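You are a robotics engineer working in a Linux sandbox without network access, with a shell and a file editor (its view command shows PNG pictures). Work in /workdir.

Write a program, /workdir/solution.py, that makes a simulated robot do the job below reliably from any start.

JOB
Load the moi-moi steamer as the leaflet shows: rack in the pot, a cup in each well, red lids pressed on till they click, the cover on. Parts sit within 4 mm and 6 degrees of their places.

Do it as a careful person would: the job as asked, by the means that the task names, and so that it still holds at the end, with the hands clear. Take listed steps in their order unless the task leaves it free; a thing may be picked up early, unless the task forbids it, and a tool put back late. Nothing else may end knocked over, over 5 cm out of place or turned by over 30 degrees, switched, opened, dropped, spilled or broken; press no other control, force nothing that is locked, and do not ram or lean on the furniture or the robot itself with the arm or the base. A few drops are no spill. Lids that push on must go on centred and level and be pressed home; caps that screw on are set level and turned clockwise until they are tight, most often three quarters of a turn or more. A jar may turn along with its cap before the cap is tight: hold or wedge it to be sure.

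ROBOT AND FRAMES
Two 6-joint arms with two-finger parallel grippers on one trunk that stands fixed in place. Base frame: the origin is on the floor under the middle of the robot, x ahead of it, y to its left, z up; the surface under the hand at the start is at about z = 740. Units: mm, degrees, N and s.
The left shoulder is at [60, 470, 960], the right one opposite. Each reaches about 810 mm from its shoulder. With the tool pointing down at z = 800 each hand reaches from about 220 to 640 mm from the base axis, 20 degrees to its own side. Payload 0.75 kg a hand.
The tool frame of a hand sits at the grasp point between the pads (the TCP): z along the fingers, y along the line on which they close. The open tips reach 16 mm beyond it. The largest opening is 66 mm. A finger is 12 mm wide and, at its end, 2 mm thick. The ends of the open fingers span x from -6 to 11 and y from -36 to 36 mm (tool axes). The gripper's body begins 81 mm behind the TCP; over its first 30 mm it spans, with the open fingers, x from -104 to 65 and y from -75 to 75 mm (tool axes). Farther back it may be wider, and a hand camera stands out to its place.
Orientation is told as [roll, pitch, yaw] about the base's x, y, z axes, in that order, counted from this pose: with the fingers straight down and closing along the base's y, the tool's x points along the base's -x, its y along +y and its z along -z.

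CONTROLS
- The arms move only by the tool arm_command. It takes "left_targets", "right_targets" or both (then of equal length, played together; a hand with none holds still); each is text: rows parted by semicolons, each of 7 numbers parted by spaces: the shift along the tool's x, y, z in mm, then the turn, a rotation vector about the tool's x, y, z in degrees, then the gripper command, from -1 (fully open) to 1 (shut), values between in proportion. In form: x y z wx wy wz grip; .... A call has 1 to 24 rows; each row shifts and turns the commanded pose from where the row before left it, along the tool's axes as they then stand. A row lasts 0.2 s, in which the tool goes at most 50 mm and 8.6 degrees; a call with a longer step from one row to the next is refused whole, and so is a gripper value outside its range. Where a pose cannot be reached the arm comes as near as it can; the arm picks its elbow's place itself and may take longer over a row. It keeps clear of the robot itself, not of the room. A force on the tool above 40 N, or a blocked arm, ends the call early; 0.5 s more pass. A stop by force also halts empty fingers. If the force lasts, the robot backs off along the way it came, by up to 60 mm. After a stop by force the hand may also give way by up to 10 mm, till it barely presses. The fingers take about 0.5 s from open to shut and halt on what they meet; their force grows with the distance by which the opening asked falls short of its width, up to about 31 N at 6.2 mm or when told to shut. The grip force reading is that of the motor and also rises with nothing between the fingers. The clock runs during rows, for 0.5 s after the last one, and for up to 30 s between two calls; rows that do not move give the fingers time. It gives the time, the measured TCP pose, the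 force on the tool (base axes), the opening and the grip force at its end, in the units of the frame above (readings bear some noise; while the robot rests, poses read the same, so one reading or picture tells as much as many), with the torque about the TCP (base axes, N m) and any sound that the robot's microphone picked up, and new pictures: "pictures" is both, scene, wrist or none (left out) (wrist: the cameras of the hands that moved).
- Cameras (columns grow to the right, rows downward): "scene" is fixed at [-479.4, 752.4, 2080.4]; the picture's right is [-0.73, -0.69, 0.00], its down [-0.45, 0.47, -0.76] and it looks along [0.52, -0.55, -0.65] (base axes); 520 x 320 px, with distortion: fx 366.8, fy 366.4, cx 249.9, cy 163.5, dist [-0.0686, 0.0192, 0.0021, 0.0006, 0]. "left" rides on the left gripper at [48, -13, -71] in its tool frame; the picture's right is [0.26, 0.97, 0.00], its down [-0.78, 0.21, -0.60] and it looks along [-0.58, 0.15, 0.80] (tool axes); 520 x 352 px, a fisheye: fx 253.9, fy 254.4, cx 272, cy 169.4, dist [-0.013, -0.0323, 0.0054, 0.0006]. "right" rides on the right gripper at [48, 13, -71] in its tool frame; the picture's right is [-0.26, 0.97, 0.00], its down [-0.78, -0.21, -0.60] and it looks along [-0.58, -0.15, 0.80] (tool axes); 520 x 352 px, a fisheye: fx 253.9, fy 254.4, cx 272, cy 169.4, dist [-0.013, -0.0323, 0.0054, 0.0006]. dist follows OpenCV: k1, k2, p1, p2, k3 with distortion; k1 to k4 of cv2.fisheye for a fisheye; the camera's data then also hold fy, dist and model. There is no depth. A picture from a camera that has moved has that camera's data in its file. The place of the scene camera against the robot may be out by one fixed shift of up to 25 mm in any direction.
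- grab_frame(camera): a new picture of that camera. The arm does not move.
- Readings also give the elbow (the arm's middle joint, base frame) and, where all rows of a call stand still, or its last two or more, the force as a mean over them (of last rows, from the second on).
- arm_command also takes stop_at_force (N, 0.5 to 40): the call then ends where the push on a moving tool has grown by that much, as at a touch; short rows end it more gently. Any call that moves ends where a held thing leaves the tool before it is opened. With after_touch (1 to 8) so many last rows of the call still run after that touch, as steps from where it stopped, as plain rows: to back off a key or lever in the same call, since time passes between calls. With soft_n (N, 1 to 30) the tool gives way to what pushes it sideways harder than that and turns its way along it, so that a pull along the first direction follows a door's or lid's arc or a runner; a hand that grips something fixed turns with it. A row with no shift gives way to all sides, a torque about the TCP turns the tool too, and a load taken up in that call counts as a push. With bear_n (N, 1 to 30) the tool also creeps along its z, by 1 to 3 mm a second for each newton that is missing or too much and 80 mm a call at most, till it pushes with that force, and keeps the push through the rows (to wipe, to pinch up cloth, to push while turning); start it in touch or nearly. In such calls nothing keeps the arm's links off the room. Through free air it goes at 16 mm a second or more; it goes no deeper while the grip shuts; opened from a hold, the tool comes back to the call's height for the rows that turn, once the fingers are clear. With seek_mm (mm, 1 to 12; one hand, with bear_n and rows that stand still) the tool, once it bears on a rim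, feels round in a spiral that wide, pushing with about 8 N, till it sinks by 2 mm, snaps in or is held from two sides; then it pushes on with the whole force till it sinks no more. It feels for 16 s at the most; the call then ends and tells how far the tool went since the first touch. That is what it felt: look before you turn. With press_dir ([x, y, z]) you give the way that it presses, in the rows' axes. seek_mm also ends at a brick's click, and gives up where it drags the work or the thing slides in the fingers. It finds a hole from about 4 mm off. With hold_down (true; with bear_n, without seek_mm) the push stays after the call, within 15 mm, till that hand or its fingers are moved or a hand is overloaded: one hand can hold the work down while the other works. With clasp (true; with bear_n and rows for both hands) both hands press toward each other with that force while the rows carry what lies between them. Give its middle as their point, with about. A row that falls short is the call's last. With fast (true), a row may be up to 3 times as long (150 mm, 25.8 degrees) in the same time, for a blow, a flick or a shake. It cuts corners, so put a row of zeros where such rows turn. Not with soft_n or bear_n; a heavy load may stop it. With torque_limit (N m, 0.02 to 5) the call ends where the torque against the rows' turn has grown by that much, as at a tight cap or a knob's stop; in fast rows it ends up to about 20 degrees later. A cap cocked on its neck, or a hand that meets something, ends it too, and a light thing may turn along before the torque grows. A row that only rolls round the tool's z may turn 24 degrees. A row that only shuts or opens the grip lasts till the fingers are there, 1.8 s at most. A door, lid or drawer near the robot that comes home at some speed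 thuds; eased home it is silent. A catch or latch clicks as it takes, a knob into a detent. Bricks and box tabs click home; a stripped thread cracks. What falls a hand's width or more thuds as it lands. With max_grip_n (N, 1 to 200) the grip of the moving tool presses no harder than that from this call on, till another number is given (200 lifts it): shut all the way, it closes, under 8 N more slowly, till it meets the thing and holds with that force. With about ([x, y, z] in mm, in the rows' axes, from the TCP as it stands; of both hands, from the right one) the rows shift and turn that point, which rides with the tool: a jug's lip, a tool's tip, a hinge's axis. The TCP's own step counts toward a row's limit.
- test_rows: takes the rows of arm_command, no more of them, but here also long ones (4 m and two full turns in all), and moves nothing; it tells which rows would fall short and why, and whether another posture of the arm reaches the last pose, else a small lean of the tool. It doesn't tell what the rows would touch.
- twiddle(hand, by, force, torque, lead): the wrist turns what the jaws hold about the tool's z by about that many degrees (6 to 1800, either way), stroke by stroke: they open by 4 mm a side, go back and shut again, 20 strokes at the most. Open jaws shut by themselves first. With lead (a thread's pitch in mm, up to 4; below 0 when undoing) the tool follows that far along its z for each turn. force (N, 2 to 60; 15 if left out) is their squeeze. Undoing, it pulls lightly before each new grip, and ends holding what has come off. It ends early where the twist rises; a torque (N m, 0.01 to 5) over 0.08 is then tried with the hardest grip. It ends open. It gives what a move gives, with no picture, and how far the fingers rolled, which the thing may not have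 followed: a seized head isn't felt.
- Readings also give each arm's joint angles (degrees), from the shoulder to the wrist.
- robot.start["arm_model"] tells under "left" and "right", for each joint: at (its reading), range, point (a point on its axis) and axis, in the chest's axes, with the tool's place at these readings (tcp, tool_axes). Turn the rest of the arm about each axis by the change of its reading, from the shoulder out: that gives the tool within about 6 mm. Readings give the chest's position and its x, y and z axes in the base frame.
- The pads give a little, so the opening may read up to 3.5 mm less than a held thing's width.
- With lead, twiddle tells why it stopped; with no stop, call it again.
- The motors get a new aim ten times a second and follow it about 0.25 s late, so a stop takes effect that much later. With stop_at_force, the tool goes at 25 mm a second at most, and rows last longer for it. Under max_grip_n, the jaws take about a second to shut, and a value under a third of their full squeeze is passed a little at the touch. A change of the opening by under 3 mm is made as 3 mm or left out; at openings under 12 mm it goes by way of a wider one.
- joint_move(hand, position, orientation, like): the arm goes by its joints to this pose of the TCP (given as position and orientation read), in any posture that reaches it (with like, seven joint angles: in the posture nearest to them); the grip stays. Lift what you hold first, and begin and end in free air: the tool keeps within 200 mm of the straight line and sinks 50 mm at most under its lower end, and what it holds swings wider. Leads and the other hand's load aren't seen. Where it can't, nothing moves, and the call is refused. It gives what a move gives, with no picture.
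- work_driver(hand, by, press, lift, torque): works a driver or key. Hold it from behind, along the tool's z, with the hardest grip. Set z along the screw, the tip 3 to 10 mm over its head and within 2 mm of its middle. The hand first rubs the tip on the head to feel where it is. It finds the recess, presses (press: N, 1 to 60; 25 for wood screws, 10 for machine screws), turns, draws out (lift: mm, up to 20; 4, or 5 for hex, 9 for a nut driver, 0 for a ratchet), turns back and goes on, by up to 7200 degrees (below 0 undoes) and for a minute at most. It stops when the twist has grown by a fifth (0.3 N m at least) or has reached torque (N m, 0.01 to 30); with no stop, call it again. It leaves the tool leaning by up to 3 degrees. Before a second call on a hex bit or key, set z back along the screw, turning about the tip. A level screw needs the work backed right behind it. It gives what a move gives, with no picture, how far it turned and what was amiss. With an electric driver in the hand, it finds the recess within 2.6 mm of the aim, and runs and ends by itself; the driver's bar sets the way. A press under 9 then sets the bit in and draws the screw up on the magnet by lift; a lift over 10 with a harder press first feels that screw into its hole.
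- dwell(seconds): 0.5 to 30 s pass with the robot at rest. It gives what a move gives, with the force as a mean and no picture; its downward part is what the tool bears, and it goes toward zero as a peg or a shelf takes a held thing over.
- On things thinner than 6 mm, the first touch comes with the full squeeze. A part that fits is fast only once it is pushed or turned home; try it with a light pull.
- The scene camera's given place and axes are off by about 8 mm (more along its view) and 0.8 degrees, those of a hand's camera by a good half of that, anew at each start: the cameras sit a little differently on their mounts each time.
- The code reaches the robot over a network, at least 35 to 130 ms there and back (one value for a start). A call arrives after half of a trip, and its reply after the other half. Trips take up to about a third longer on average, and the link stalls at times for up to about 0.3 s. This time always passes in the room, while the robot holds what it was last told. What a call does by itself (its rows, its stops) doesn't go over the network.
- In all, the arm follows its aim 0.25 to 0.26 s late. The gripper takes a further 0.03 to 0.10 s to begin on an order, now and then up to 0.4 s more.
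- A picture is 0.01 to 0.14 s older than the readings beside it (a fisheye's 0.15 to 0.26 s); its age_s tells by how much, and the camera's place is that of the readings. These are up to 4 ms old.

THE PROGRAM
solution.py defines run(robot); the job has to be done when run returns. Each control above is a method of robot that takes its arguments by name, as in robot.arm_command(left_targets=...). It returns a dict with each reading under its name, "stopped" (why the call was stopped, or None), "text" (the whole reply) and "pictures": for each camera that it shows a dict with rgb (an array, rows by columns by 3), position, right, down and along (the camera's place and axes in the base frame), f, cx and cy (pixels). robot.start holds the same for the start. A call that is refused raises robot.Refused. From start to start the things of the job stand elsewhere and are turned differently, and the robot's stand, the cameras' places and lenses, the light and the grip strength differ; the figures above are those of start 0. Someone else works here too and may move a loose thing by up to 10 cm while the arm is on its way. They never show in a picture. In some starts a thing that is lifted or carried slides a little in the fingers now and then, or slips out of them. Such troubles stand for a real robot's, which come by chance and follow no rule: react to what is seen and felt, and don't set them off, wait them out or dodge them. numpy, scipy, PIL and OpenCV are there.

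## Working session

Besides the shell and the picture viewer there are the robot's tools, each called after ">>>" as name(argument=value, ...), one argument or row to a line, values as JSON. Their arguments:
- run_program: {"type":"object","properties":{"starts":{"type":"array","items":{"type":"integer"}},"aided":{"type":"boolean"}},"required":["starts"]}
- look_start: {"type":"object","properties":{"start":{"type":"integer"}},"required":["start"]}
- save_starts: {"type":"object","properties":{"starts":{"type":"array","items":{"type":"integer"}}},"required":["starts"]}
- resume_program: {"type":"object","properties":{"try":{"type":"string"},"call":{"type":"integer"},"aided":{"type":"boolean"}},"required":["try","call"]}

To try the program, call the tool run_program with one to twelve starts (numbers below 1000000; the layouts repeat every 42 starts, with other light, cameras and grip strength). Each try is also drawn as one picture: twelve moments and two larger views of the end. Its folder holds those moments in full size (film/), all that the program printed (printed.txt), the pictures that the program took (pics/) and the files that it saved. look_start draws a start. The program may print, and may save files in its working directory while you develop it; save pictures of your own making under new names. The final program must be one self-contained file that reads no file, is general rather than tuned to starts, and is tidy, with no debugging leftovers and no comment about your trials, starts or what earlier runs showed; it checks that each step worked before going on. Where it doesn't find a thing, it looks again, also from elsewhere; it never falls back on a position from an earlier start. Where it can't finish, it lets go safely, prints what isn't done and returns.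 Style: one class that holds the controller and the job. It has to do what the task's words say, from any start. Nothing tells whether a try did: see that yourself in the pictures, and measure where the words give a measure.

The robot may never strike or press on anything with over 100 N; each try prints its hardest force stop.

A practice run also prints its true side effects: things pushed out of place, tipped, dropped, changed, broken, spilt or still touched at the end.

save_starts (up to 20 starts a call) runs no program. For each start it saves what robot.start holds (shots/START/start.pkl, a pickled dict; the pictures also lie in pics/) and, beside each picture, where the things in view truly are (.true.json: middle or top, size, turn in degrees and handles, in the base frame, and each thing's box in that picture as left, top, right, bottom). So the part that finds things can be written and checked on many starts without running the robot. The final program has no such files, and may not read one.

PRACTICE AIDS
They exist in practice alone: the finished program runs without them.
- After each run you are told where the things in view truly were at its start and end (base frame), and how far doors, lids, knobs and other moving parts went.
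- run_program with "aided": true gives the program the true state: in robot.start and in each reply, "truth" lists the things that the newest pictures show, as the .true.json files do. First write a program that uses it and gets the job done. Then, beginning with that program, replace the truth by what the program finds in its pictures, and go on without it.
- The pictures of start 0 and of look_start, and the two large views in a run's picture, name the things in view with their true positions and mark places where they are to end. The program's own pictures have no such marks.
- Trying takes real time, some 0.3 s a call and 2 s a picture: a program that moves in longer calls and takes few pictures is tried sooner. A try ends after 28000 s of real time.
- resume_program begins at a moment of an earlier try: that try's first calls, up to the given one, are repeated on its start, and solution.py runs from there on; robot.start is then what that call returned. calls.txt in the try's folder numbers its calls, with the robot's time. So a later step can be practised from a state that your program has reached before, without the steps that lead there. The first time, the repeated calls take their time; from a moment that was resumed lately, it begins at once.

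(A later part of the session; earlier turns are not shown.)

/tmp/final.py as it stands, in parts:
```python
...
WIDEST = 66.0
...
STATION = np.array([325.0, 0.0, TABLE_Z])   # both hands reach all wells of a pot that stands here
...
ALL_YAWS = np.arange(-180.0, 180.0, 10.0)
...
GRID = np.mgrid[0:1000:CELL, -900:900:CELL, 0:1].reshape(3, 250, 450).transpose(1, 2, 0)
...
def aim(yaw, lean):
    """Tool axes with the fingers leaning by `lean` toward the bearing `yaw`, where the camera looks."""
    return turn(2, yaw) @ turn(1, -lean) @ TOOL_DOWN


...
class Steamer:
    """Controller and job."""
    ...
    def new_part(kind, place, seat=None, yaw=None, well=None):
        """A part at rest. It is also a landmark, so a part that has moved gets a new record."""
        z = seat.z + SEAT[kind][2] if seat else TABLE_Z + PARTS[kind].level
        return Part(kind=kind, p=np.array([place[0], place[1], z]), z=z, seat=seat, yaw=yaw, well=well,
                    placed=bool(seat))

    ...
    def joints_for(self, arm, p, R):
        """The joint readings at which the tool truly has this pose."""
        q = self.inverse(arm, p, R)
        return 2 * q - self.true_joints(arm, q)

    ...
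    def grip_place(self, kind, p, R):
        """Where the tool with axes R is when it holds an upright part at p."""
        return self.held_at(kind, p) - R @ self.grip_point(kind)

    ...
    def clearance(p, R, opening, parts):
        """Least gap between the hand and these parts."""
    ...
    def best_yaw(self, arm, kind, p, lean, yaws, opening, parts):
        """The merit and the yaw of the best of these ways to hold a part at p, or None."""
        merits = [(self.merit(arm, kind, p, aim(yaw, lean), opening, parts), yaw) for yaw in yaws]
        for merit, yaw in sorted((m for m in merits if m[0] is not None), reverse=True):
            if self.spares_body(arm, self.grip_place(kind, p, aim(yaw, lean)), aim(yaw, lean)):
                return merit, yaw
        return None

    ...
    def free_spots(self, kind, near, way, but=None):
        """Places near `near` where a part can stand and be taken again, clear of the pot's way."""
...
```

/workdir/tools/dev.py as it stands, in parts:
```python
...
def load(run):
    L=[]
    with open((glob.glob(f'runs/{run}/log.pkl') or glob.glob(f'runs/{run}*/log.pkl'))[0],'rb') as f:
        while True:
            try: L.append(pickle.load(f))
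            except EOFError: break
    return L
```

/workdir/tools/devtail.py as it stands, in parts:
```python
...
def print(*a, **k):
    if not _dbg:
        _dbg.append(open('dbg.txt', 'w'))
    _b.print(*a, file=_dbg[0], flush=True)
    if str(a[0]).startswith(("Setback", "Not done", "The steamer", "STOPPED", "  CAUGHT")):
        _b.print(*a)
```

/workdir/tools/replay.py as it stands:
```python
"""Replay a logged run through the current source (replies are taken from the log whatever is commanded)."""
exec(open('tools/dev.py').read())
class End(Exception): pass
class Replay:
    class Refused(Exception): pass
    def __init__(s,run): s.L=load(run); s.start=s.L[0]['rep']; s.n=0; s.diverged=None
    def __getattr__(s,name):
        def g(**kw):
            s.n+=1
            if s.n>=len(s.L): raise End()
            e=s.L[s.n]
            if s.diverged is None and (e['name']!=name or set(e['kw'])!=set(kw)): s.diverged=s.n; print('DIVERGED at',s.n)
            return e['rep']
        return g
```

>>> run_program(
  starts=[40,41,2001,2006,2011,2019,2024,2029,2034,2039,2044,2051],
)

```text
start 40: the program ran to its end; ended at 1085 s after 821 calls; force stops 0; side effects: none; picture: runs/037_start40/film.png
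truly, at the start (base frame, mm): steamer pot middle [534.0, 139.0, 790.0], turned 3.0 degrees; steamer rack middle [767.0, 509.0, 782.0], turned -15.0 degrees; moi-moi cup middle [332.0, 194.0, 765.0], turned 157.0 degrees; moi-moi cup middle [511.0, 392.0, 765.0], turned -22.0 degrees; moi-moi cup middle [265.0, 576.0, 765.0], turned -174.0 degrees; moi-moi cup middle [376.0, 533.0, 765.0], turned -13.0 degrees; moi-moi cup middle [551.0, 540.0, 765.0], turned -58.0 degrees; steamer cover middle [577.0, -128.0, 760.0], turned -92.0 degrees; red cup lid middle [414.0, -28.0, 746.0], turned 178.0 degrees; red cup lid middle [235.0, -140.0, 746.0], turned 13.0 degrees; red cup lid middle [218.0, 43.0, 746.0], turned -5.0 degrees; red cup lid middle [431.0, -353.0, 746.0], turned 66.0 degrees; red cup lid middle [600.0, -405.0, 746.0], turned -97.0 degrees
truly, at the end (base frame, mm): steamer pot middle [328.0, -5.0, 790.0], turned 0.0 degrees; steamer rack middle [328.0, -6.0, 787.0], turned -74.0 degrees; moi-moi cup middle [288.0, -58.0, 785.0], turned 64.0 degrees; moi-moi cup middle [365.0, -59.0, 785.0], turned -67.0 degrees; moi-moi cup middle [331.0, 58.0, 785.0], turned -86.0 degrees; moi-moi cup middle [391.0, 11.0, 785.0], turned -7.0 degrees; steamer cover middle [331.0, -4.0, 853.0], turned -73.0 degrees; red cup lid middle [288.0, -58.0, 808.0], turned 9.0 degrees; red cup lid middle [391.0, 11.0, 808.0], turned -114.0 degrees; red cup lid middle [365.0, -59.0, 808.0], turned 163.0 degrees; red cup lid middle [331.0, 58.0, 808.0], turned 115.0 degrees; red cup lid middle [267.0, 16.0, 808.0], turned 38.0 degrees
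Setback: the hand met something
The steamer is loaded.

start 41: the program ran to its end; ended at 886 s after 332 calls; force stops 0; side effects: none; picture: runs/037_start41/film.png
truly, at the start (base frame, mm): steamer pot middle [594.0, 75.0, 790.0], turned -2.0 degrees; steamer rack middle [791.0, 383.0, 782.0], turned 0.0 degrees; moi-moi cup middle [269.0, 144.0, 765.0], turned 31.0 degrees; moi-moi cup middle [594.0, 450.0, 765.0], turned 93.0 degrees; moi-moi cup middle [458.0, 265.0, 765.0], turned -152.0 degrees; moi-moi cup middle [546.0, 348.0, 765.0], turned -82.0 degrees; moi-moi cup middle [332.0, 298.0, 765.0], turned -178.0 degrees; steamer cover middle [645.0, -210.0, 760.0], turned -90.0 degrees; red cup lid middle [372.0, 15.0, 746.0], turned -121.0 degrees; red cup lid middle [438.0, -351.0, 746.0], turned -38.0 degrees; red cup lid middle [394.0, -91.0, 746.0], turned -99.0 degrees; red cup lid middle [441.0, -217.0, 746.0], turned 67.0 degrees; red cup lid middle [564.0, -404.0, 746.0], turned 179.0 degrees
truly, at the end (base frame, mm): steamer pot middle [317.0, -17.0, 790.0], turned -2.0 degrees; steamer rack middle [791.0, 383.0, 782.0], turned 0.0 degrees; moi-moi cup middle [274.0, 199.0, 765.0], turned 40.0 degrees; moi-moi cup middle [594.0, 450.0, 765.0], turned 93.0 degrees; moi-moi cup middle [458.0, 265.0, 765.0], turned -152.0 degrees; moi-moi cup middle [546.0, 348.0, 765.0], turned -82.0 degrees; moi-moi cup middle [332.0, 298.0, 765.0], turned -178.0 degrees; steamer cover middle [645.0, -210.0, 760.0], turned -90.0 degrees; red cup lid middle [325.0, -215.0, 746.0], turned -141.0 degrees; red cup lid middle [438.0, -351.0, 746.0], turned -38.0 degrees; red cup lid middle [326.0, -331.0, 746.0], turned -100.0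 degrees; red cup lid middle [441.0, -217.0, 746.0], turned 67.0 degrees; red cup lid middle [564.0, -404.0, 746.0], turned 179.0 degrees
Setback: a rack cannot be moved to a free spot
Setback: a rack cannot be moved to a free spot
Setback: a rack cannot be moved to a free spot
Setback: a rack cannot be moved to a free spot
Setback: a rack cannot be moved to a free spot
Setback: a rack cannot be moved to a free spot
Setback: a rack cannot be moved to a free spot
Setback: a rack cannot be moved to a free spot
Setback: a rack cannot be moved to a free spot
Setback: a rack cannot be moved to a free spot
Not done: the rack is not in the pot; well 1 has no cup; well 2 has no cup; well 3 has no cup; well 4 has no cup; well 5 has no cup; no lid has clicked onto cup 1; no lid has clicked onto cup 2; no lid has clicked onto cup 3; no lid has clicked onto cup 4; no lid has clicked onto cup 5; the cover is not on

start 2001: the program ran to its end; ended at 820 s after 504 calls; force stops 0; side effects: none; picture: runs/037_start2001/film.png
truly, at the start (base frame, mm): steamer pot middle [558.0, 54.0, 790.0], turned 0.0 degrees; steamer rack middle [593.0, 304.0, 782.0], turned -89.0 degrees; moi-moi cup middle [348.0, 151.0, 765.0], turned 116.0 degrees; moi-moi cup middle [326.0, -39.0, 765.0], turned -139.0 degrees; moi-moi cup middle [343.0, 330.0, 765.0], turned -82.0 degrees; moi-moi cup middle [412.0, 437.0, 765.0], turned -1.0 degrees; moi-moi cup middle [563.0, 564.0, 765.0], turned -5.0 degrees; steamer cover middle [591.0, -208.0, 760.0], turned -90.0 degrees; red cup lid middle [413.0, -354.0, 746.0], turned -43.0 degrees; red cup lid middle [423.0, -174.0, 746.0], turned 109.0 degrees; red cup lid middle [379.0, -260.0, 746.0], turned -74.0 degrees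; red cup lid middle [644.0, -464.0, 746.0], turned -110.0 degrees; red cup lid middle [429.0, -471.0, 746.0], turned -75.0 degrees
truly, at the end (base frame, mm): steamer pot middle [334.0, -13.0, 790.0], turned 4.0 degrees; steamer rack middle [334.0, -14.0, 787.0], turned -140.0 degrees; moi-moi cup middle [376.0, -62.0, 785.0], turned 113.0 degrees; moi-moi cup middle [299.0, -69.0, 785.0], turned 32.0 degrees; moi-moi cup middle [395.0, 10.0, 785.0], turned -17.0 degrees; steamer cover middle [334.0, -13.0, 853.0], turned -59.0 degrees; red cup lid middle [395.0, 10.0, 808.0], turned -25.0 degrees; red cup lid middle [299.0, -69.0, 808.0], turned -163.0 degrees; red cup lid middle [376.0, -62.0, 808.0], turned -141.0 degrees; red cup lid middle [271.0, 2.0, 808.0], turned 40.0 degrees; red cup lid middle [328.0, 50.0, 808.0], turned -5.0 degrees
The steamer is loaded.

start 2006: the program ran to its end; ended at 968 s after 559 calls; force stops 0; side effects: none; picture: runs/037_start2006/film.png
truly, at the start (base frame, mm): steamer pot middle [558.0, 40.0, 790.0], turned 1.0 degrees; steamer rack middle [583.0, 283.0, 782.0], turned -84.0 degrees; moi-moi cup middle [312.0, 232.0, 765.0], turned 113.0 degrees; moi-moi cup middle [346.0, 94.0, 765.0], turned -139.0 degrees; moi-moi cup middle [417.0, 328.0, 765.0], turned -65.0 degrees; moi-moi cup middle [401.0, 487.0, 765.0], turned 55.0 degrees; moi-moi cup middle [632.0, 483.0, 765.0], turned 127.0 degrees; steamer cover middle [595.0, -210.0, 760.0], turned -90.0 degrees; red cup lid middle [323.0, -7.0, 746.0], turned -83.0 degrees; red cup lid middle [347.0, -218.0, 746.0], turned -25.0 degrees; red cup lid middle [364.0, -372.0, 746.0], turned -141.0 degrees; red cup lid middle [461.0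, -378.0, 746.0], turned -54.0 degrees; red cup lid middle [440.0, -483.0, 746.0], turned 73.0 degrees
truly, at the end (base frame, mm): steamer pot middle [326.0, -6.0, 790.0], turned 13.0 degrees; steamer rack middle [327.0, -7.0, 787.0], turned -58.0 degrees; moi-moi cup middle [301.0, -66.0, 785.0], turned 60.0 degrees; moi-moi cup middle [375.0, -48.0, 785.0], turned -137.0 degrees; moi-moi cup middle [381.0, 27.0, 785.0], turned -21.0 degrees; steamer cover middle [326.0, -4.0, 853.0], turned -40.0 degrees; red cup lid middle [375.0, -48.0, 808.0], turned -78.0 degrees; red cup lid middle [301.0, -66.0, 808.0], turned -171.0 degrees; red cup lid middle [381.0, 27.0, 808.0], turned -146.0 degrees; red cup lid middle [312.0, 57.0, 808.0], turned 15.0 degrees; red cup lid middle [262.0, -1.0, 808.0], turned -130.0 degrees
The steamer is loaded.

start 2011: the program ran to its end; ended at 968 s after 588 calls; force stops 0; side effects: none; picture: runs/037_start2011/film.png
truly, at the start (base frame, mm): steamer pot middle [539.0, 105.0, 790.0], turned -2.0 degrees; steamer rack middle [596.0, 346.0, 782.0], turned -92.0 degrees; moi-moi cup middle [747.0, 533.0, 765.0], turned -56.0 degrees; moi-moi cup middle [377.0, 490.0, 765.0], turned 137.0 degrees; moi-moi cup middle [309.0, 188.0, 765.0], turned -20.0 degrees; moi-moi cup middle [550.0, 540.0, 765.0], turned -73.0 degrees; moi-moi cup middle [364.0, 388.0, 765.0], turned 38.0 degrees; steamer cover middle [595.0, -160.0, 760.0], turned -90.0 degrees; red cup lid middle [307.0, -48.0, 746.0], turned -172.0 degrees; red cup lid middle [318.0, 75.0, 746.0], turned -29.0 degrees; red cup lid middle [326.0, -162.0, 746.0], turned -87.0 degrees; red cup lid middle [340.0, -288.0, 746.0], turned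 -68.0 degrees; red cup lid middle [625.0, -386.0, 746.0], turned -161.0 degrees
truly, at the end (base frame, mm): steamer pot middle [318.0, 1.0, 790.0], turned 3.0 degrees; steamer rack middle [319.0, 1.0, 787.0], turned -142.0 degrees; moi-moi cup middle [379.0, 24.0, 785.0], turned 147.0 degrees; moi-moi cup middle [282.0, -52.0, 785.0], turned -95.0 degrees; moi-moi cup middle [358.0, -49.0, 785.0], turned -14.0 degrees; steamer cover middle [319.0, 3.0, 853.0], turned -30.0 degrees; red cup lid middle [358.0, -49.0, 808.0], turned 88.0 degrees; red cup lid middle [379.0, 24.0, 808.0], turned 11.0 degrees; red cup lid middle [282.0, -52.0, 808.0], turned 114.0 degrees; red cup lid middle [318.0, 65.0, 808.0], turned -19.0 degrees; red cup lid middle [258.0, 18.0, 808.0], turned -27.0 degrees
The steamer is loaded.

start 2019: the program ran to its end; ended at 981 s after 599 calls; force stops 0; side effects: none; picture: runs/037_start2019/film.png
truly, at the start (base frame, mm): steamer pot middle [550.0, 150.0, 790.0], turned 0.0 degrees; steamer rack middle [596.0, 401.0, 782.0], turned -88.0 degrees; moi-moi cup middle [440.0, 301.0, 765.0], turned -93.0 degrees; moi-moi cup middle [318.0, 354.0, 765.0], turned -53.0 degrees; moi-moi cup middle [412.0, 684.0, 765.0], turned -100.0 degrees; moi-moi cup middle [416.0, 582.0, 765.0], turned -163.0 degrees; moi-moi cup middle [400.0, 378.0, 765.0], turned -94.0 degrees; steamer cover middle [573.0, -117.0, 760.0], turned -81.0 degrees; red cup lid middle [322.0, 242.0, 746.0], turned -174.0 degrees; red cup lid middle [369.0, -20.0, 746.0], turned 2.0 degrees; red cup lid middle [369.0, -156.0, 746.0], turned 106.0 degrees; red cup lid middle [385.0, -335.0, 746.0], turned -164.0 degrees; red cup lid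 middle [541.0, -337.0, 746.0], turned -39.0 degrees
truly, at the end (base frame, mm): steamer pot middle [323.0, 10.0, 790.0], turned 1.0 degrees; steamer rack middle [325.0, 10.0, 787.0], turned -143.0 degrees; moi-moi cup middle [287.0, -42.0, 785.0], turned 156.0 degrees; moi-moi cup middle [363.0, -40.0, 785.0], turned -91.0 degrees; moi-moi cup middle [324.0, 74.0, 785.0], turned -96.0 degrees; moi-moi cup middle [385.0, 31.0, 785.0], turned -55.0 degrees; steamer cover middle [325.0, 11.0, 853.0], turned -56.0 degrees; red cup lid middle [385.0, 31.0, 808.0], turned -141.0 degrees; red cup lid middle [363.0, -40.0, 808.0], turned -95.0 degrees; red cup lid middle [287.0, -42.0, 808.0], turned -66.0 degrees; red cup lid middle [324.0, 74.0, 808.0], turned -85.0 degrees; red cup lid middle [264.0, 30.0, 808.0], turned 93.0 degrees
Setback: a lid is not where it was
The steamer is loaded.

start 2024: the program ran to its end; ended at 867 s after 542 calls; force stops 0; side effects: none; picture: runs/037_start2024/film.png
truly, at the start (base frame, mm): steamer pot middle [550.0, 50.0, 790.0], turned 0.0 degrees; steamer rack middle [611.0, 312.0, 782.0], turned -92.0 degrees; moi-moi cup middle [347.0, 84.0, 765.0], turned -61.0 degrees; moi-moi cup middle [315.0, 513.0, 765.0], turned 172.0 degrees; moi-moi cup middle [334.0, 210.0, 765.0], turned -30.0 degrees; moi-moi cup middle [496.0, 490.0, 765.0], turned 163.0 degrees; moi-moi cup middle [362.0, 368.0, 765.0], turned -4.0 degrees; steamer cover middle [595.0, -210.0, 760.0], turned -90.0 degrees; red cup lid middle [341.0, -26.0, 746.0], turned -30.0 degrees; red cup lid middle [599.0, -447.0, 746.0], turned -38.0 degrees; red cup lid middle [427.0, -269.0, 746.0], turned -90.0 degrees; red cup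 lid middle [288.0, -133.0, 746.0], turned 123.0 degrees; red cup lid middle [261.0, -242.0, 746.0], turned 97.0 degrees
truly, at the end (base frame, mm): steamer pot middle [327.0, -3.0, 790.0], turned 6.0 degrees; steamer rack middle [328.0, -4.0, 787.0], turned -139.0 degrees; moi-moi cup middle [369.0, -52.0, 785.0], turned -60.0 degrees; moi-moi cup middle [295.0, -58.0, 785.0], turned -118.0 degrees; moi-moi cup middle [386.0, 23.0, 785.0], turned 31.0 degrees; steamer cover middle [329.0, -2.0, 853.0], turned -37.0 degrees; red cup lid middle [295.0, -58.0, 808.0], turned 86.0 degrees; red cup lid middle [265.0, 10.0, 808.0], turned 108.0 degrees; red cup lid middle [386.0, 23.0, 808.0], turned -83.0 degrees; red cup lid middle [322.0, 61.0, 808.0], turned 146.0 degrees; red cup lid middle [369.0, -52.0, 808.0], turned -26.0 degrees
The steamer is loaded.

start 2029: the program ran to its end; ended at 1102 s after 644 calls; force stops 0; side effects: none; picture: runs/037_start2029/film.png
truly, at the start (base frame, mm): steamer pot middle [616.0, 68.0, 790.0], turned 0.0 degrees; steamer rack middle [640.0, 305.0, 782.0], turned -90.0 degrees; moi-moi cup middle [414.0, 183.0, 765.0], turned -110.0 degrees; moi-moi cup middle [378.0, 353.0, 765.0], turned -112.0 degrees; moi-moi cup middle [620.0, 568.0, 765.0], turned 134.0 degrees; moi-moi cup middle [728.0, 467.0, 765.0], turned 62.0 degrees; moi-moi cup middle [470.0, 396.0, 765.0], turned -15.0 degrees; steamer cover middle [645.0, -210.0, 760.0], turned -90.0 degrees; red cup lid middle [385.0, -2.0, 746.0], turned -81.0 degrees; red cup lid middle [445.0, -120.0, 746.0], turned -7.0 degrees; red cup lid middle [402.0, -266.0, 746.0], turned -123.0 degrees; red cup lid middle [526.0, -398.0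, 746.0], turned 103.0 degrees; red cup lid middle [682.0, -388.0, 746.0], turned -134.0 degrees
truly, at the end (base frame, mm): steamer pot middle [331.0, 3.0, 790.0], turned 1.0 degrees; steamer rack middle [334.0, 3.0, 787.0], turned -144.0 degrees; moi-moi cup middle [297.0, -48.0, 785.0], turned 166.0 degrees; moi-moi cup middle [372.0, -47.0, 785.0], turned -98.0 degrees; moi-moi cup middle [335.0, 68.0, 785.0], turned 162.0 degrees; moi-moi cup middle [395.0, 23.0, 785.0], turned 74.0 degrees; steamer cover middle [332.0, 3.0, 853.0], turned -30.0 degrees; red cup lid middle [297.0, -48.0, 808.0], turned 88.0 degrees; red cup lid middle [372.0, -47.0, 808.0], turned -169.0 degrees; red cup lid middle [395.0, 23.0, 808.0], turned -122.0 degrees; red cup lid middle [335.0, 68.0, 808.0], turned 164.0 degrees; red cup lid middle [273.0, 23.0, 808.0], turned -15.0 degrees
Setback: a cup is not where it was
The steamer is loaded.

start 2034: the program ran to its end; ended at 1088 s after 625 calls; force stops 0; side effects: none; picture: runs/037_start2034/film.png
truly, at the start (base frame, mm): steamer pot middle [551.0, 143.0, 790.0], turned 1.0 degrees; steamer rack middle [592.0, 388.0, 782.0], turned -92.0 degrees; moi-moi cup middle [438.0, 304.0, 765.0], turned 94.0 degrees; moi-moi cup middle [329.0, 528.0, 765.0], turned 76.0 degrees; moi-moi cup middle [347.0, 181.0, 765.0], turned -175.0 degrees; moi-moi cup middle [637.0, 562.0, 765.0], turned 111.0 degrees; moi-moi cup middle [432.0, 598.0, 765.0], turned 62.0 degrees; steamer cover middle [563.0, -120.0, 760.0], turned 7.0 degrees; red cup lid middle [358.0, 28.0, 746.0], turned -179.0 degrees; red cup lid middle [367.0, -333.0, 746.0], turned 8.0 degrees; red cup lid middle [325.0, -92.0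, 746.0], turned -150.0 degrees; red cup lid middle [264.0, -210.0, 746.0], turned -112.0 degrees; red cup lid middle [477.0, -353.0, 746.0], turned 178.0 degrees
truly, at the end (base frame, mm): steamer pot middle [316.0, 7.0, 790.0], turned 4.0 degrees; steamer rack middle [317.0, 7.0, 787.0], turned -140.0 degrees; moi-moi cup middle [360.0, -41.0, 785.0], turned 74.0 degrees; moi-moi cup middle [377.0, 32.0, 785.0], turned 69.0 degrees; moi-moi cup middle [284.0, -49.0, 785.0], turned 116.0 degrees; steamer cover middle [317.0, 9.0, 853.0], turned 77.0 degrees; red cup lid middle [360.0, -41.0, 808.0], turned 85.0 degrees; red cup lid middle [312.0, 72.0, 808.0], turned 69.0 degrees; red cup lid middle [377.0, 32.0, 808.0], turned -150.0 degrees; red cup lid middle [284.0, -49.0, 808.0], turned 63.0 degrees; red cup lid middle [254.0, 21.0, 808.0], turned -55.0 degrees
Setback: a part slipped from the fingers
The steamer is loaded.

start 2039: the program ran to its end; ended at 894 s after 536 calls; force stops 0; side effects: none; picture: runs/037_start2039/film.png
truly, at the start (base frame, mm): steamer pot middle [600.0, 100.0, 790.0], turned 0.0 degrees; steamer rack middle [736.0, 370.0, 782.0], turned -120.0 degrees; moi-moi cup middle [532.0, 299.0, 765.0], turned -136.0 degrees; moi-moi cup middle [482.0, 402.0, 765.0], turned -115.0 degrees; moi-moi cup middle [355.0, 465.0, 765.0], turned 149.0 degrees; moi-moi cup middle [545.0, 490.0, 765.0], turned -115.0 degrees; moi-moi cup middle [333.0, 294.0, 765.0], turned 140.0 degrees; steamer cover middle [645.0, -160.0, 760.0], turned -90.0 degrees; red cup lid middle [485.0, -67.0, 746.0], turned -87.0 degrees; red cup lid middle [390.0, 68.0, 746.0], turned 164.0 degrees; red cup lid middle [334.0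, -21.0, 746.0], turned -24.0 degrees; red cup lid middle [443.0, -184.0, 746.0], turned -21.0 degrees; red cup lid middle [470.0, -319.0, 746.0], turned -47.0 degrees
truly, at the end (base frame, mm): steamer pot middle [327.0, -6.0, 790.0], turned 7.0 degrees; steamer rack middle [328.0, -8.0, 787.0], turned -137.0 degrees; moi-moi cup middle [372.0, -55.0, 785.0], turned -163.0 degrees; moi-moi cup middle [386.0, 18.0, 785.0], turned -85.0 degrees; moi-moi cup middle [296.0, -65.0, 785.0], turned 50.0 degrees; steamer cover middle [326.0, -4.0, 853.0], turned -59.0 degrees; red cup lid middle [320.0, 56.0, 808.0], turned -61.0 degrees; red cup lid middle [386.0, 18.0, 808.0], turned -127.0 degrees; red cup lid middle [296.0, -65.0, 808.0], turned 145.0 degrees; red cup lid middle [372.0, -55.0, 808.0], turned -101.0 degrees; red cup lid middle [265.0, 6.0, 808.0], turned 81.0 degrees
The steamer is loaded.

start 2044: the program ran to its end; ended at 914 s after 544 calls; force stops 0; side effects: none; picture: runs/037_start2044/film.png
truly, at the start (base frame, mm): steamer pot middle [556.0, 63.0, 790.0], turned 2.0 degrees; steamer rack middle [593.0, 319.0, 782.0], turned -83.0 degrees; moi-moi cup middle [426.0, 366.0, 765.0], turned 93.0 degrees; moi-moi cup middle [242.0, 180.0, 765.0], turned 158.0 degrees; moi-moi cup middle [345.0, 283.0, 765.0], turned -128.0 degrees; moi-moi cup middle [318.0, 418.0, 765.0], turned -80.0 degrees; moi-moi cup middle [510.0, 515.0, 765.0], turned 37.0 degrees; steamer cover middle [584.0, -198.0, 760.0], turned -93.0 degrees; red cup lid middle [360.0, -117.0, 746.0], turned 174.0 degrees; red cup lid middle [334.0, -26.0, 746.0], turned -77.0 degrees; red cup lid middle [416.0, -496.0, 746.0], turned 7.0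 degrees; red cup lid middle [393.0, -277.0, 746.0], turned 126.0 degrees; red cup lid middle [330.0, -443.0, 746.0], turned -60.0 degrees
truly, at the end (base frame, mm): steamer pot middle [323.0, -11.0, 790.0], turned 3.0 degrees; steamer rack middle [323.0, -12.0, 787.0], turned -142.0 degrees; moi-moi cup middle [383.0, 11.0, 785.0], turned 130.0 degrees; moi-moi cup middle [287.0, -65.0, 785.0], turned 65.0 degrees; moi-moi cup middle [362.0, -63.0, 785.0], turned -149.0 degrees; steamer cover middle [323.0, -10.0, 853.0], turned -63.0 degrees; red cup lid middle [287.0, -65.0, 808.0], turned 6.0 degrees; red cup lid middle [362.0, -63.0, 808.0], turned 128.0 degrees; red cup lid middle [261.0, 7.0, 808.0], turned 165.0 degrees; red cup lid middle [383.0, 11.0, 808.0], turned 132.0 degrees; red cup lid middle [320.0, 54.0, 808.0], turned -29.0 degrees
Setback: the hand met something
The steamer is loaded.

start 2051: the program ran to its end; ended at 921 s after 529 calls; force stops 0; side effects: none; picture: runs/037_start2051/film.png
truly, at the start (base frame, mm): steamer pot middle [546.0, -54.0, 790.0], turned 1.0 degrees; steamer rack middle [719.0, 293.0, 782.0], turned 127.0 degrees; moi-moi cup middle [325.0, 25.0, 765.0], turned -100.0 degrees; moi-moi cup middle [331.0, 154.0, 765.0], turned -21.0 degrees; moi-moi cup middle [317.0, 242.0, 765.0], turned -20.0 degrees; moi-moi cup middle [520.0, 178.0, 765.0], turned 149.0 degrees; moi-moi cup middle [366.0, 401.0, 765.0], turned -113.0 degrees; steamer cover middle [580.0, -316.0, 760.0], turned -95.0 degrees; red cup lid middle [300.0, -307.0, 746.0], turned 0.0 degrees; red cup lid middle [317.0, -189.0, 746.0], turned -75.0 degrees; red cup lid middle [381.0, -332.0, 746.0], turned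 -85.0 degrees; red cup lid middle [367.0, -537.0, 746.0], turned 138.0 degrees; red cup lid middle [626.0, -529.0, 746.0], turned -32.0 degrees
truly, at the end (base frame, mm): steamer pot middle [338.0, 5.0, 790.0], turned 3.0 degrees; steamer rack middle [339.0, 4.0, 787.0], turned 74.0 degrees; moi-moi cup middle [303.0, -49.0, 785.0], turned 53.0 degrees; moi-moi cup middle [378.0, -48.0, 785.0], turned -23.0 degrees; moi-moi cup middle [337.0, 69.0, 785.0], turned 111.0 degrees; moi-moi cup middle [400.0, 26.0, 785.0], turned -162.0 degrees; steamer cover middle [339.0, 5.0, 853.0], turned -55.0 degrees; red cup lid middle [378.0, -48.0, 808.0], turned -41.0 degrees; red cup lid middle [303.0, -49.0, 808.0], turned 85.0 degrees; red cup lid middle [400.0, 26.0, 808.0], turned -60.0 degrees; red cup lid middle [337.0, 69.0, 808.0], turned -110.0 degrees; red cup lid middle [276.0, 23.0, 808.0], turned 122.0 degrees
Setback: a cup is not where it was
The steamer is loaded.
```

View /workdir/runs/037_start41/film.png

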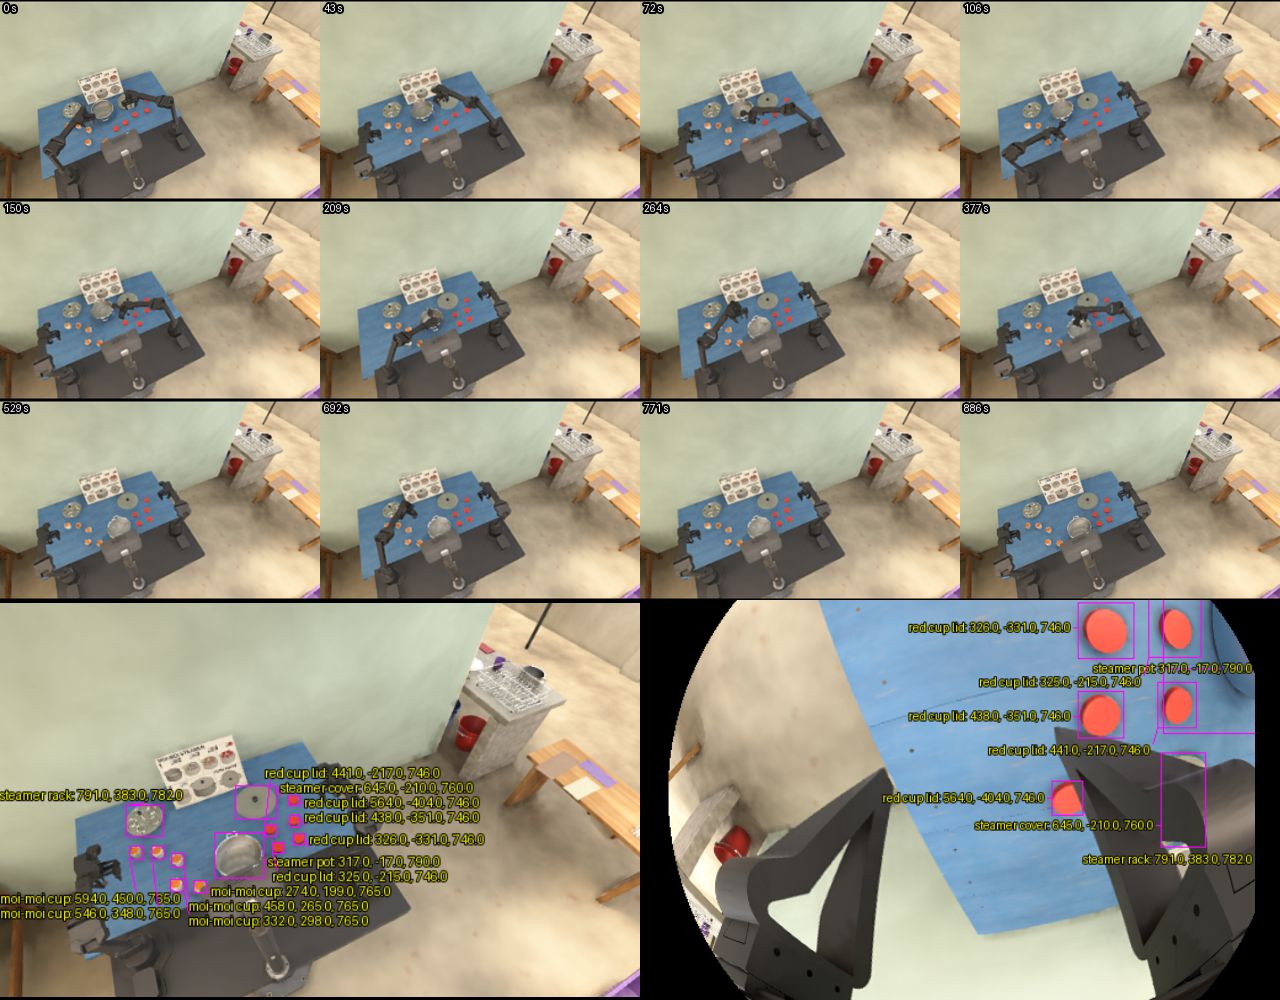

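```bash
cd /workdir; ls runs/037_start41 runs/037_start41/pics | head -20; ls tools; cat tools/same.py; sed -n 1,60p tools/devtail.py 2>/dev/null
```

```text
runs/037_start41:
calls.txt
film
film.png
pics
printed.txt
solution.py

runs/037_start41/pics:
000_left.json
000_left.png
000_right.json
000_right.png
000_scene.json
000_scene.png
002_left.json
002_left.png
004_left.json
004_left.png
005_left.json
base.py
base2.py
build.sh
dev.py
devtail.py
edit.py
events.py
exp1.py
exp2.py
exp3.py
exp4.py
exp5.py
exp6.py
exp7.py
exp8.py
exp9.py
final.sh
final_v1.py
fing.py
fitmodel.py
fr.py
geo1.py
inject.py
kin.py
loads.py
mont.py
pnp.py
replay.py
same.py
slides.py
src_021
src_024
src_025
src_032
t1.py
t10.py
t11.py
t12.py
t13.py
t14.py
t15.py
t16.py
t17.py
t18.py
t19.py
t2.py
t20.py
t21.py
t22.py
t23.py
t24.py
t25.py
t26.py
t27.py
t28.py
t29.py
t3.py
t30.py
t31.py
t32.py
t33.py
t34.py
t35.py
t36.py
t37.py
t38.py
t39.py
t4.py
t40.py
t41.py
t42.py
t43.py
t44.py
t5.py
t50.py
t51.py
t52.py
t53.py
t54.py
t55.py
t56.py
t57.py
t58.py
t59.py
t6.py
t60.py
t7.py
t8.py
t9.py
vis.py
where.py
exec(open('tools/replay.py').read())
class Cmp(Replay):
    worst=0
    def __getattr__(s,name):
        f=Replay.__getattr__(s,name)
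        def g(**kw):
            r=f(**kw); e=s.L[s.n]
            for k,v in kw.items():
                if k.endswith('targets') and s.diverged is None:
                    a,b=(np.array(x.replace(';',' ').split(),float) for x in (v,e['kw'][k]))
                    d=np.abs(a-b).max() if len(a)==len(b) else 99
                    if d>max(Cmp.worst,0.05): print(s.n,round(d,3))
                    Cmp.worst=max(Cmp.worst,d)
            return r
        return g
g={}; exec(open('/tmp/final.py').read(),g); r=Cmp(sys.argv[1])
try: g['run'](r)
except End: print('end')
print(r.n,len(r.L),Cmp.worst)


class _Rec:
    def __init__(s, robot):
        import pickle
        s._r = robot; s.start = robot.start; s.Refused = robot.Refused; s._f = open('log.pkl', 'wb'); s._p = pickle
        s._n = 0; s._dump('start', {}, robot.start)
    def _dump(s, name, kw, rep):
        s._p.dump(dict(name=name, kw=kw, rep=rep, n=s._n), s._f); s._f.flush()
    def __getattr__(s, name):
        f = getattr(s._r, name)
        def g(**kw):
            rep = f(**kw); s._n += 1; s._dump(name, kw, rep); return rep
        return g
_run = run
def run(robot):
    np.set_printoptions(suppress=True, linewidth=170, precision=2)
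    _run(_Rec(robot))


import builtins as _b
_dbg = []
def print(*a, **k):
    if not _dbg:
        _dbg.append(open('dbg.txt', 'w'))
    _b.print(*a, file=_dbg[0], flush=True)
    if str(a[0]).startswith(("Setback", "Not done", "The steamer", "STOPPED", "  CAUGHT")):
        _b.print(*a)
```

```bash
cd /workdir && cat tools/replay.py | head -50; cat > tools/t61.py <<'E'
import pickle,glob,sys,numpy as np
g={}; exec(open('/tmp/final.py').read(),g); globals().update(g)
f=open('runs/036_start222/log.pkl','rb'); start=pickle.load(f)['rep']
class R:
    pass
r=R(); r.start=start
s=Steamer(r); s.spares_body=lambda *a:True
P=[('pot',317,-17),('rack',791,383),('cup',274,199),('cup',594,450),('cup',458,265),('cup',546,348),('cup',332,298),('cover',645,-210),('lid',325,-215),('lid',438,-351),('lid',326,-331),('lid',441,-217),('lid',564,-404)]
s.parts=[s.new_part(k,(x,y)) for k,x,y in P]
s.table=(GRID[...,0]>180)&(GRID[...,0]<920)&(abs(GRID[...,1])<700)
rack=s.parts[1]; others=[p for p in s.parts if p is not rack]
for lean in (15,22,28,33,38,43,48,53,58):
    print(lean,s.best_yaw(s.arms[0],'rack',rack.p,lean,ALL_YAWS,WIDEST,others))
    R_=aim(-10,lean); at=s.grip_place('rack',rack.p,R_); a=s.arms[0]
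    print('   ',np.linalg.norm(at-a.tool*R_[:,2]-a.shoulder), s.joints_for(a,at,R_).round(1), s.clearance(at,R_,WIDEST,others))
for spot in s.free_spots('rack',rack.p,[STATION,STATION],but=rack):
    print(spot,[ (lean,s.best_yaw(s.arms[0],'rack',spot,lean,ALL_YAWS,27,others) is not None) for lean in (33,38,43,48)])
print(s.arms[0].limits, s.arms[0].upper,s.arms[0].fore,s.arms[0].tool)
E
python3 tools/t61.py
```

```text
"""Replay a logged run through the current source (replies are taken from the log whatever is commanded)."""
exec(open('tools/dev.py').read())
class End(Exception): pass
class Replay:
    class Refused(Exception): pass
    def __init__(s,run): s.L=load(run); s.start=s.L[0]['rep']; s.n=0; s.diverged=None
    def __getattr__(s,name):
        def g(**kw):
            s.n+=1
            if s.n>=len(s.L): raise End()
            e=s.L[s.n]
            if s.diverged is None and (e['name']!=name or set(e['kw'])!=set(kw)): s.diverged=s.n; print('DIVERGED at',s.n)
            return e['rep']
        return g
15 None
    686.7113977334542 [ 6.6 73.9 11.2  0.9 79.9 -3.5] 93.60260242045698
22 None
    661.9431258072433 [ 6.4 74.4 11.2  1.4 72.4 -3.7] 86.90369503487649
28 None
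    641.4896573564545 [ 6.3 75.1 11.2  1.9 65.7 -4. ] 81.13555315672177
33 None
    625.2260863730952 [ 6.2 75.8 11.2  2.4 60.  -4.4] 77.14255871730614
38 None
    609.8708670350912 [ 6.1 76.7 11.2  2.9 54.1 -4.8] 73.9220721178464
43 None
    595.6154490373191 [ 6.  67.3 32.4  4.4 37.5 -6.4] 71.4985841251883
48 (np.float64(12.519718790481598), np.float64(-10.0))
    582.652822126866 [ 6.  63.3 43.1  6.9 25.9 -8.9] 69.89052191642342
53 (np.float64(13.869420171143272), np.float64(-10.0))
    571.1727922893696 [  5.9  61.1  50.2  12.   16.  -14. ] 61.944198275749955
58 (np.float64(13.506757012169317), np.float64(-20.0))
    561.3561395283144 [  5.8  60.1  55.4  28.8   7.4 -30.8] 53.54452198008471
[440. 560. 756.] [(33, True), (38, True), (43, True), (48, True)]
[408. 484. 756.] [(33, True), (38, True), (43, True), (48, True)]
[420. 524. 756.] [(33, True), (38, True), (43, True), (48, True)]
[400. 560. 756.] [(33, True), (38, True), (43, True), (48, True)]
[380. 516. 756.] [(33, True), (38, True), (43, True), (48, True)]
[480. 580. 756.] [(33, True), (38, True), (43, True), (48, True)]
[572. 600. 756.] [(33, True), (38, True), (43, True), (48, True)]
[520. 592. 756.] [(33, True), (38, True), (43, True), (48, True)]
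[360. 552. 756.] [(33, True), (38, True), (43, True), (48, True)]
[368. 476. 756.] [(33, True), (38, True), (43, True), (48, True)]
[412. 444. 756.] [(33, True), (38, True), (43, True), (48, True)]
[460. 524. 756.] [(33, True), (38, True), (43, True), (48, True)]
[[-175.  175.]
 [-104.   70.]
 [   2.  178.]
 [-175.  175.]
 [-105.  126.]
 [-175.  175.]] 305.87628217957666 300.0168661925526 199.75953043597195
```

```bash
cd /workdir && ls shots | wc -l; ls shots | tr '\n' ' ' | cut -c1-600; echo; ls shots/0 shots/0/pics; python3 -c "
import json,glob
f=sorted(glob.glob('shots/0/pics/*scene*.true.json'))[0]; print(open(f).read()[:900])"; cat tools/events.py | head -40; cat tools/inject.py
```

```text
120
0 1 10 1008 1009 1010 1011 1012 1013 1014 1015 1016 1017 1018 1019 1020 1021 1022 1023 1024 1025 1026 1027 1028 1029 1030 1031 1032 1033 1034 1035 1036 1037 1038 1039 1040 1041 1042 1043 1044 1045 1046 1047 1050 1051 1052 1053 1054 1055 1056 1057 1058 1059 1060 1061 1062 1063 1064 1065 1066 1067 1068 1069 1070 1071 1072 1073 1074 1075 1076 1077 1078 1079 1080 1081 1082 1083 1084 1085 1086 1087 1088 1089 11 12 13 14 15 16 17 18 19 2 20 21 22 23 24 25 26 27 28 29 3 30 31 32 33 34 35 36 37 38 39 4 5 6 7 8 9 

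shots/0:
pics
start.pkl

shots/0/pics:
000_left.json
000_left.png
000_left.true.json
000_right.json
000_right.png
000_right.true.json
000_scene.json
000_scene.png
000_scene.true.json
{"time_s": 0.0, "things": [{"name": "steamer pot", "centre": [540.0, 114.0, 790.0], "size": [289.0, 224.0, 100.0], "yaw": 4.0, "tilt": 0, "foot_top_z": [740.0, 840.0], "box": [165, 185, 208, 234]}, {"name": "steamer rack", "centre": [590.0, 355.0, 782.0], "size": [204.0, 204.0, 84.0], "yaw": -90.0, "tilt": 0, "foot_top_z": [740.0, 824.0], "box": [112, 221, 154, 259]}, {"name": "moi-moi cup", "centre": [275.0, 116.0, 765.0], "size": [54.0, 54.0, 50.0], "yaw": -120.0, "tilt": 0, "foot_top_z": [740.0, 790.0], "box": [216, 238, 228, 253]}, {"name": "moi-moi cup", "centre": [556.0, 527.0, 765.0], "size": [54.0, 54.0, 50.0], "yaw": -143.0, "tilt": 0, "foot_top_z": [740.0, 790.0], "box": [97, 257, 111, 273]}, {"name": "moi-moi cup", "centre": [444.0, 357.0, 765.0], "size": [54.0, 54.0, 50.0], "yaw": 86.0, "tilt": 0, "foot_top_z": [740.0, 790.0], "box": [146, 251, 152, 264]}, {"name": "moi-moi c
"""things that jump in the truth lists without having been near a hand"""
exec(open('tools/dev.py').read())
import os
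for d in sorted(sum([glob.glob(f'runs/{a}*') for a in sys.argv[1:]],[])):
    run=os.path.basename(d); L=load(run); known=[]; 
    for i,e in enumerate(L):
        r=e['rep']
        if 'left the tool' in str(r.get('stopped')):
            h='left' if 'left hand' in r['stopped'] else 'right'
            prev=[x['rep'] for x in L[:i] if h+'_position' in x['rep']][-1]
            print(run,'SLIP',i,r['time_s'],prev[h+'_position'],'->',r[h+'_position'],prev[h+'_grip_width'],r['stopped'][:18],r.get('heard'))
        if r.get('heard') and r['heard']!='snap': print(run,'HEARD',i,r['heard'])
    t=open(d+'/dbg.txt').read().split('\n')
    last=None
    for n,l in enumerate(t):
        if l.startswith('Setback') and 'where it was' in l:
            print(run,n,l,'|',[x for x in t[:n] if x.startswith(('fetch','aside','drag'))][-1][:40],'| steps before:',sum(x.startswith(('fetch','aside','drag')) for x in t[:n])-1, '| last:',t[n-1][:30])
            sv=[x for x in t[:n] if x.startswith('survey')][-1]; nx=[x for x in t[n:] if x.startswith('survey')]
            print('     ',sv,'\n     ',nx[0] if nx else '')
import pickle,sys
plan=eval(sys.argv[1])
keys={tuple(pickle.load(open(f'/workdir/shots/{n}/start.pkl','rb'))['left_position']):v for n,v in plan.items()}
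open('/tmp/tail.py','w').write('''

_PLAN = %r
def run(robot):
    s = Steamer(robot)
    what = _PLAN.get(tuple(robot.start["left_position"]))
    print("Setback-free note: scenario", what)
    if what and what[0] == "drop":
        _, kind, count, where = what
        state = dict(n=0)
        put, line_up, land = s.put, s.line_up, s.land
        def drop(arm):
            state["armed"] = False
            s.set_opening(arm, WIDEST); arm.load = None
            tool = s.tool_pose(arm)
            s.move(arm, tool.p + 20 * UP, tool.R, picture=True)
            raise Setback("INJECTED drop")
        def put2(arm, place, yaw, heights, tolerance, marks=()):
            if arm.load.kind == kind and tolerance < 3:
                state["n"] += 1
                state["armed"] = state["n"] == count
                if state["armed"] and where == "high":
                    s.carry(arm, place + heights[0] * UP, yaw, far=True); drop(arm)
            return put(arm, place, yaw, heights, tolerance, marks)
        def line_up2(arm, *a):
            if state.get("armed") and where == "aim": drop(arm)
            return line_up(arm, *a)
        def land2(arm, *a):
            if state.get("armed") and where == "entry": drop(arm)
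            return land(arm, *a)
        s.put, s.line_up, s.land = put2, line_up2, land2
    if what and what[0] == "drag":
        _, name, count, goal = what
        f = getattr(s, name); state = dict(n=0)
        def g(*a):
            f(*a); state["n"] += 1
            if state["n"] == count:
                print("Setback-free note: INJECTED drag")
                s.drag_pot(np.array(goal, float))
        setattr(s, name, g)
    if what and what[0] == "wall":
        _, kind, near, goal = what
        bring = s.bring_pot
        def bring2():
            s.bring_pot = bring
            part = min(s.loose(kind), key=lambda part: apart(part.p, near))
            arm = s.arms[int(goal[1] < 0)]
            arm.load = s.grasp(arm, part, aim(180, 33), np.array([8.0, 0, 0]), 1.2)
            s.parts.remove(part)
            tool = s.tool_pose(arm)
            s.move(arm, tool.p + 30 * UP, tool.R, step=12.0, picture=True)
            s.check_load(s.look(arm))
            s.set_down(arm, np.array([goal[0], goal[1], part.p[2]], float), 180)
            raise Setback("INJECTED wall")
        s.bring_pot = bring2
    if what and what[0] == "tuck":
        _, kind, near, goal = what
        bring, survey, draw = s.bring_pot, s.survey, s.draw_out
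        state = dict(drawn=0)
        def bring2():
            s.bring_pot = bring
            part = min(s.loose(kind), key=lambda part: apart(part.p, near))
            arm, R, g = s.arms[int(goal[1] < 0)], aim(0, -30), np.array([goal[0], goal[1], part.p[2]], float)
            for other in list(s.parts):
                if other is not part and other.kind in ("lid", "cup") and min(
                        s.clearance(s.grip_place(kind, q, R), R, WIDEST, [other]) for q in (part.p, g, g + 55 * AHEAD)) < 8:
                    s.set_aside(other, [part.p, part.p + 60 * AHEAD])
            off = max(STAND_X - goal[0], 0.0)
            s.grasp(arm, part, R, off * AHEAD, 1.2)
            place = s.grip_place(kind, g, R)
            s.move(arm, place + 40 * AHEAD, R, step=10.0)
            s.move(arm, place, R, step=10.0)
            s.set_opening(arm, WIDEST)
            s.move(arm, place + 55 * AHEAD, R, step=10.0)
            s.let_go(arm)
            state["in"] = True
            raise Setback("INJECTED tuck")
        def survey2():
            survey()
            if state.get("in"):
                near = [(p.kind, p.p[:2].round()) for p in s.parts if p.kind in ("lid", "cup") and p.p[0] < 280]
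                print("Setback-free note:", len(s.parts), near)
                if not any(p.p[0] < STAND_X + 34 for p in s.parts):
                    raise StopIteration
        s.bring_pot, s.survey = bring2, survey2
        try:
            s.work()
        except StopIteration:
            pass
        return
    if what and what[0] == "fall":
        _, near, mouth, whole = what
        bring, survey = s.bring_pot, s.survey
        state = {}
        if whole < 0:
            whole, best_yaw, pick = 0, s.best_yaw, s.pick
            def best_yaw2(arm, kind, p, lean, *a):
                if kind == "fallen cup" and abs(lean) > 20 and not state.get("turned"):
                    return None
                return best_yaw(arm, kind, p, lean, *a)
            def pick2(arm, part, R):
                pick(arm, part, R)
                state["turned"] = part.kind == "fallen cup"
            s.best_yaw, s.pick = best_yaw2, pick2
        def bring2():
            s.bring_pot = bring
            if state.get("in"):
                return
            part = min(s.loose("cup"), key=lambda part: apart(part.p, near))
            arm = s.arms[0]
            others = [o for o in s.parts if o is not part]
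            take = s.best_yaw(arm, "cup", part.p, 47, ALL_YAWS, WIDEST, others)
            s.pick(arm, part, aim(take[1], 47))
            arm.load = None
            for lean in (-10, -3, 3):
                R = aim(mouth, lean)
                at = np.r_[part.p[:2], 783.0] - R @ s.grip_point("cup")
                if s.reaches(arm, at, R): break
            else: print("Setback-free note: cannot")
            s.travel(arm, at + 70 * UP, R)
            s.move(arm, at, R, step=12.0)
            s.set_opening(arm, WIDEST)
            s.move(arm, at + 70 * UP, R, step=12.0, picture=True)
            state["in"] = True
            if not whole:
                def stop(): raise StopIteration
                s.bring_pot = stop
            raise Setback("INJECTED fall")
        def survey2():
            survey()
            if state.get("in"):
                print("Setback-free note:", len(s.parts), [(p.kind, p.p[:2].round().tolist(), p.yaw and round(p.yaw)) for p in s.parts if apart(p.p, near) < 130])
        s.bring_pot, s.survey = bring2, survey2
        try:
            s.work()
        except StopIteration:
            pass
        return
    s.work()
''' % keys)
```

>>> save_starts(
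  starts=[40,41],
)

```text
shots/40: start.pkl, pics/000_scene.true.json, pics/000_right.true.json, pics/000_left.true.json
shots/41: start.pkl, pics/000_scene.true.json, pics/000_right.true.json, pics/000_left.true.json
```

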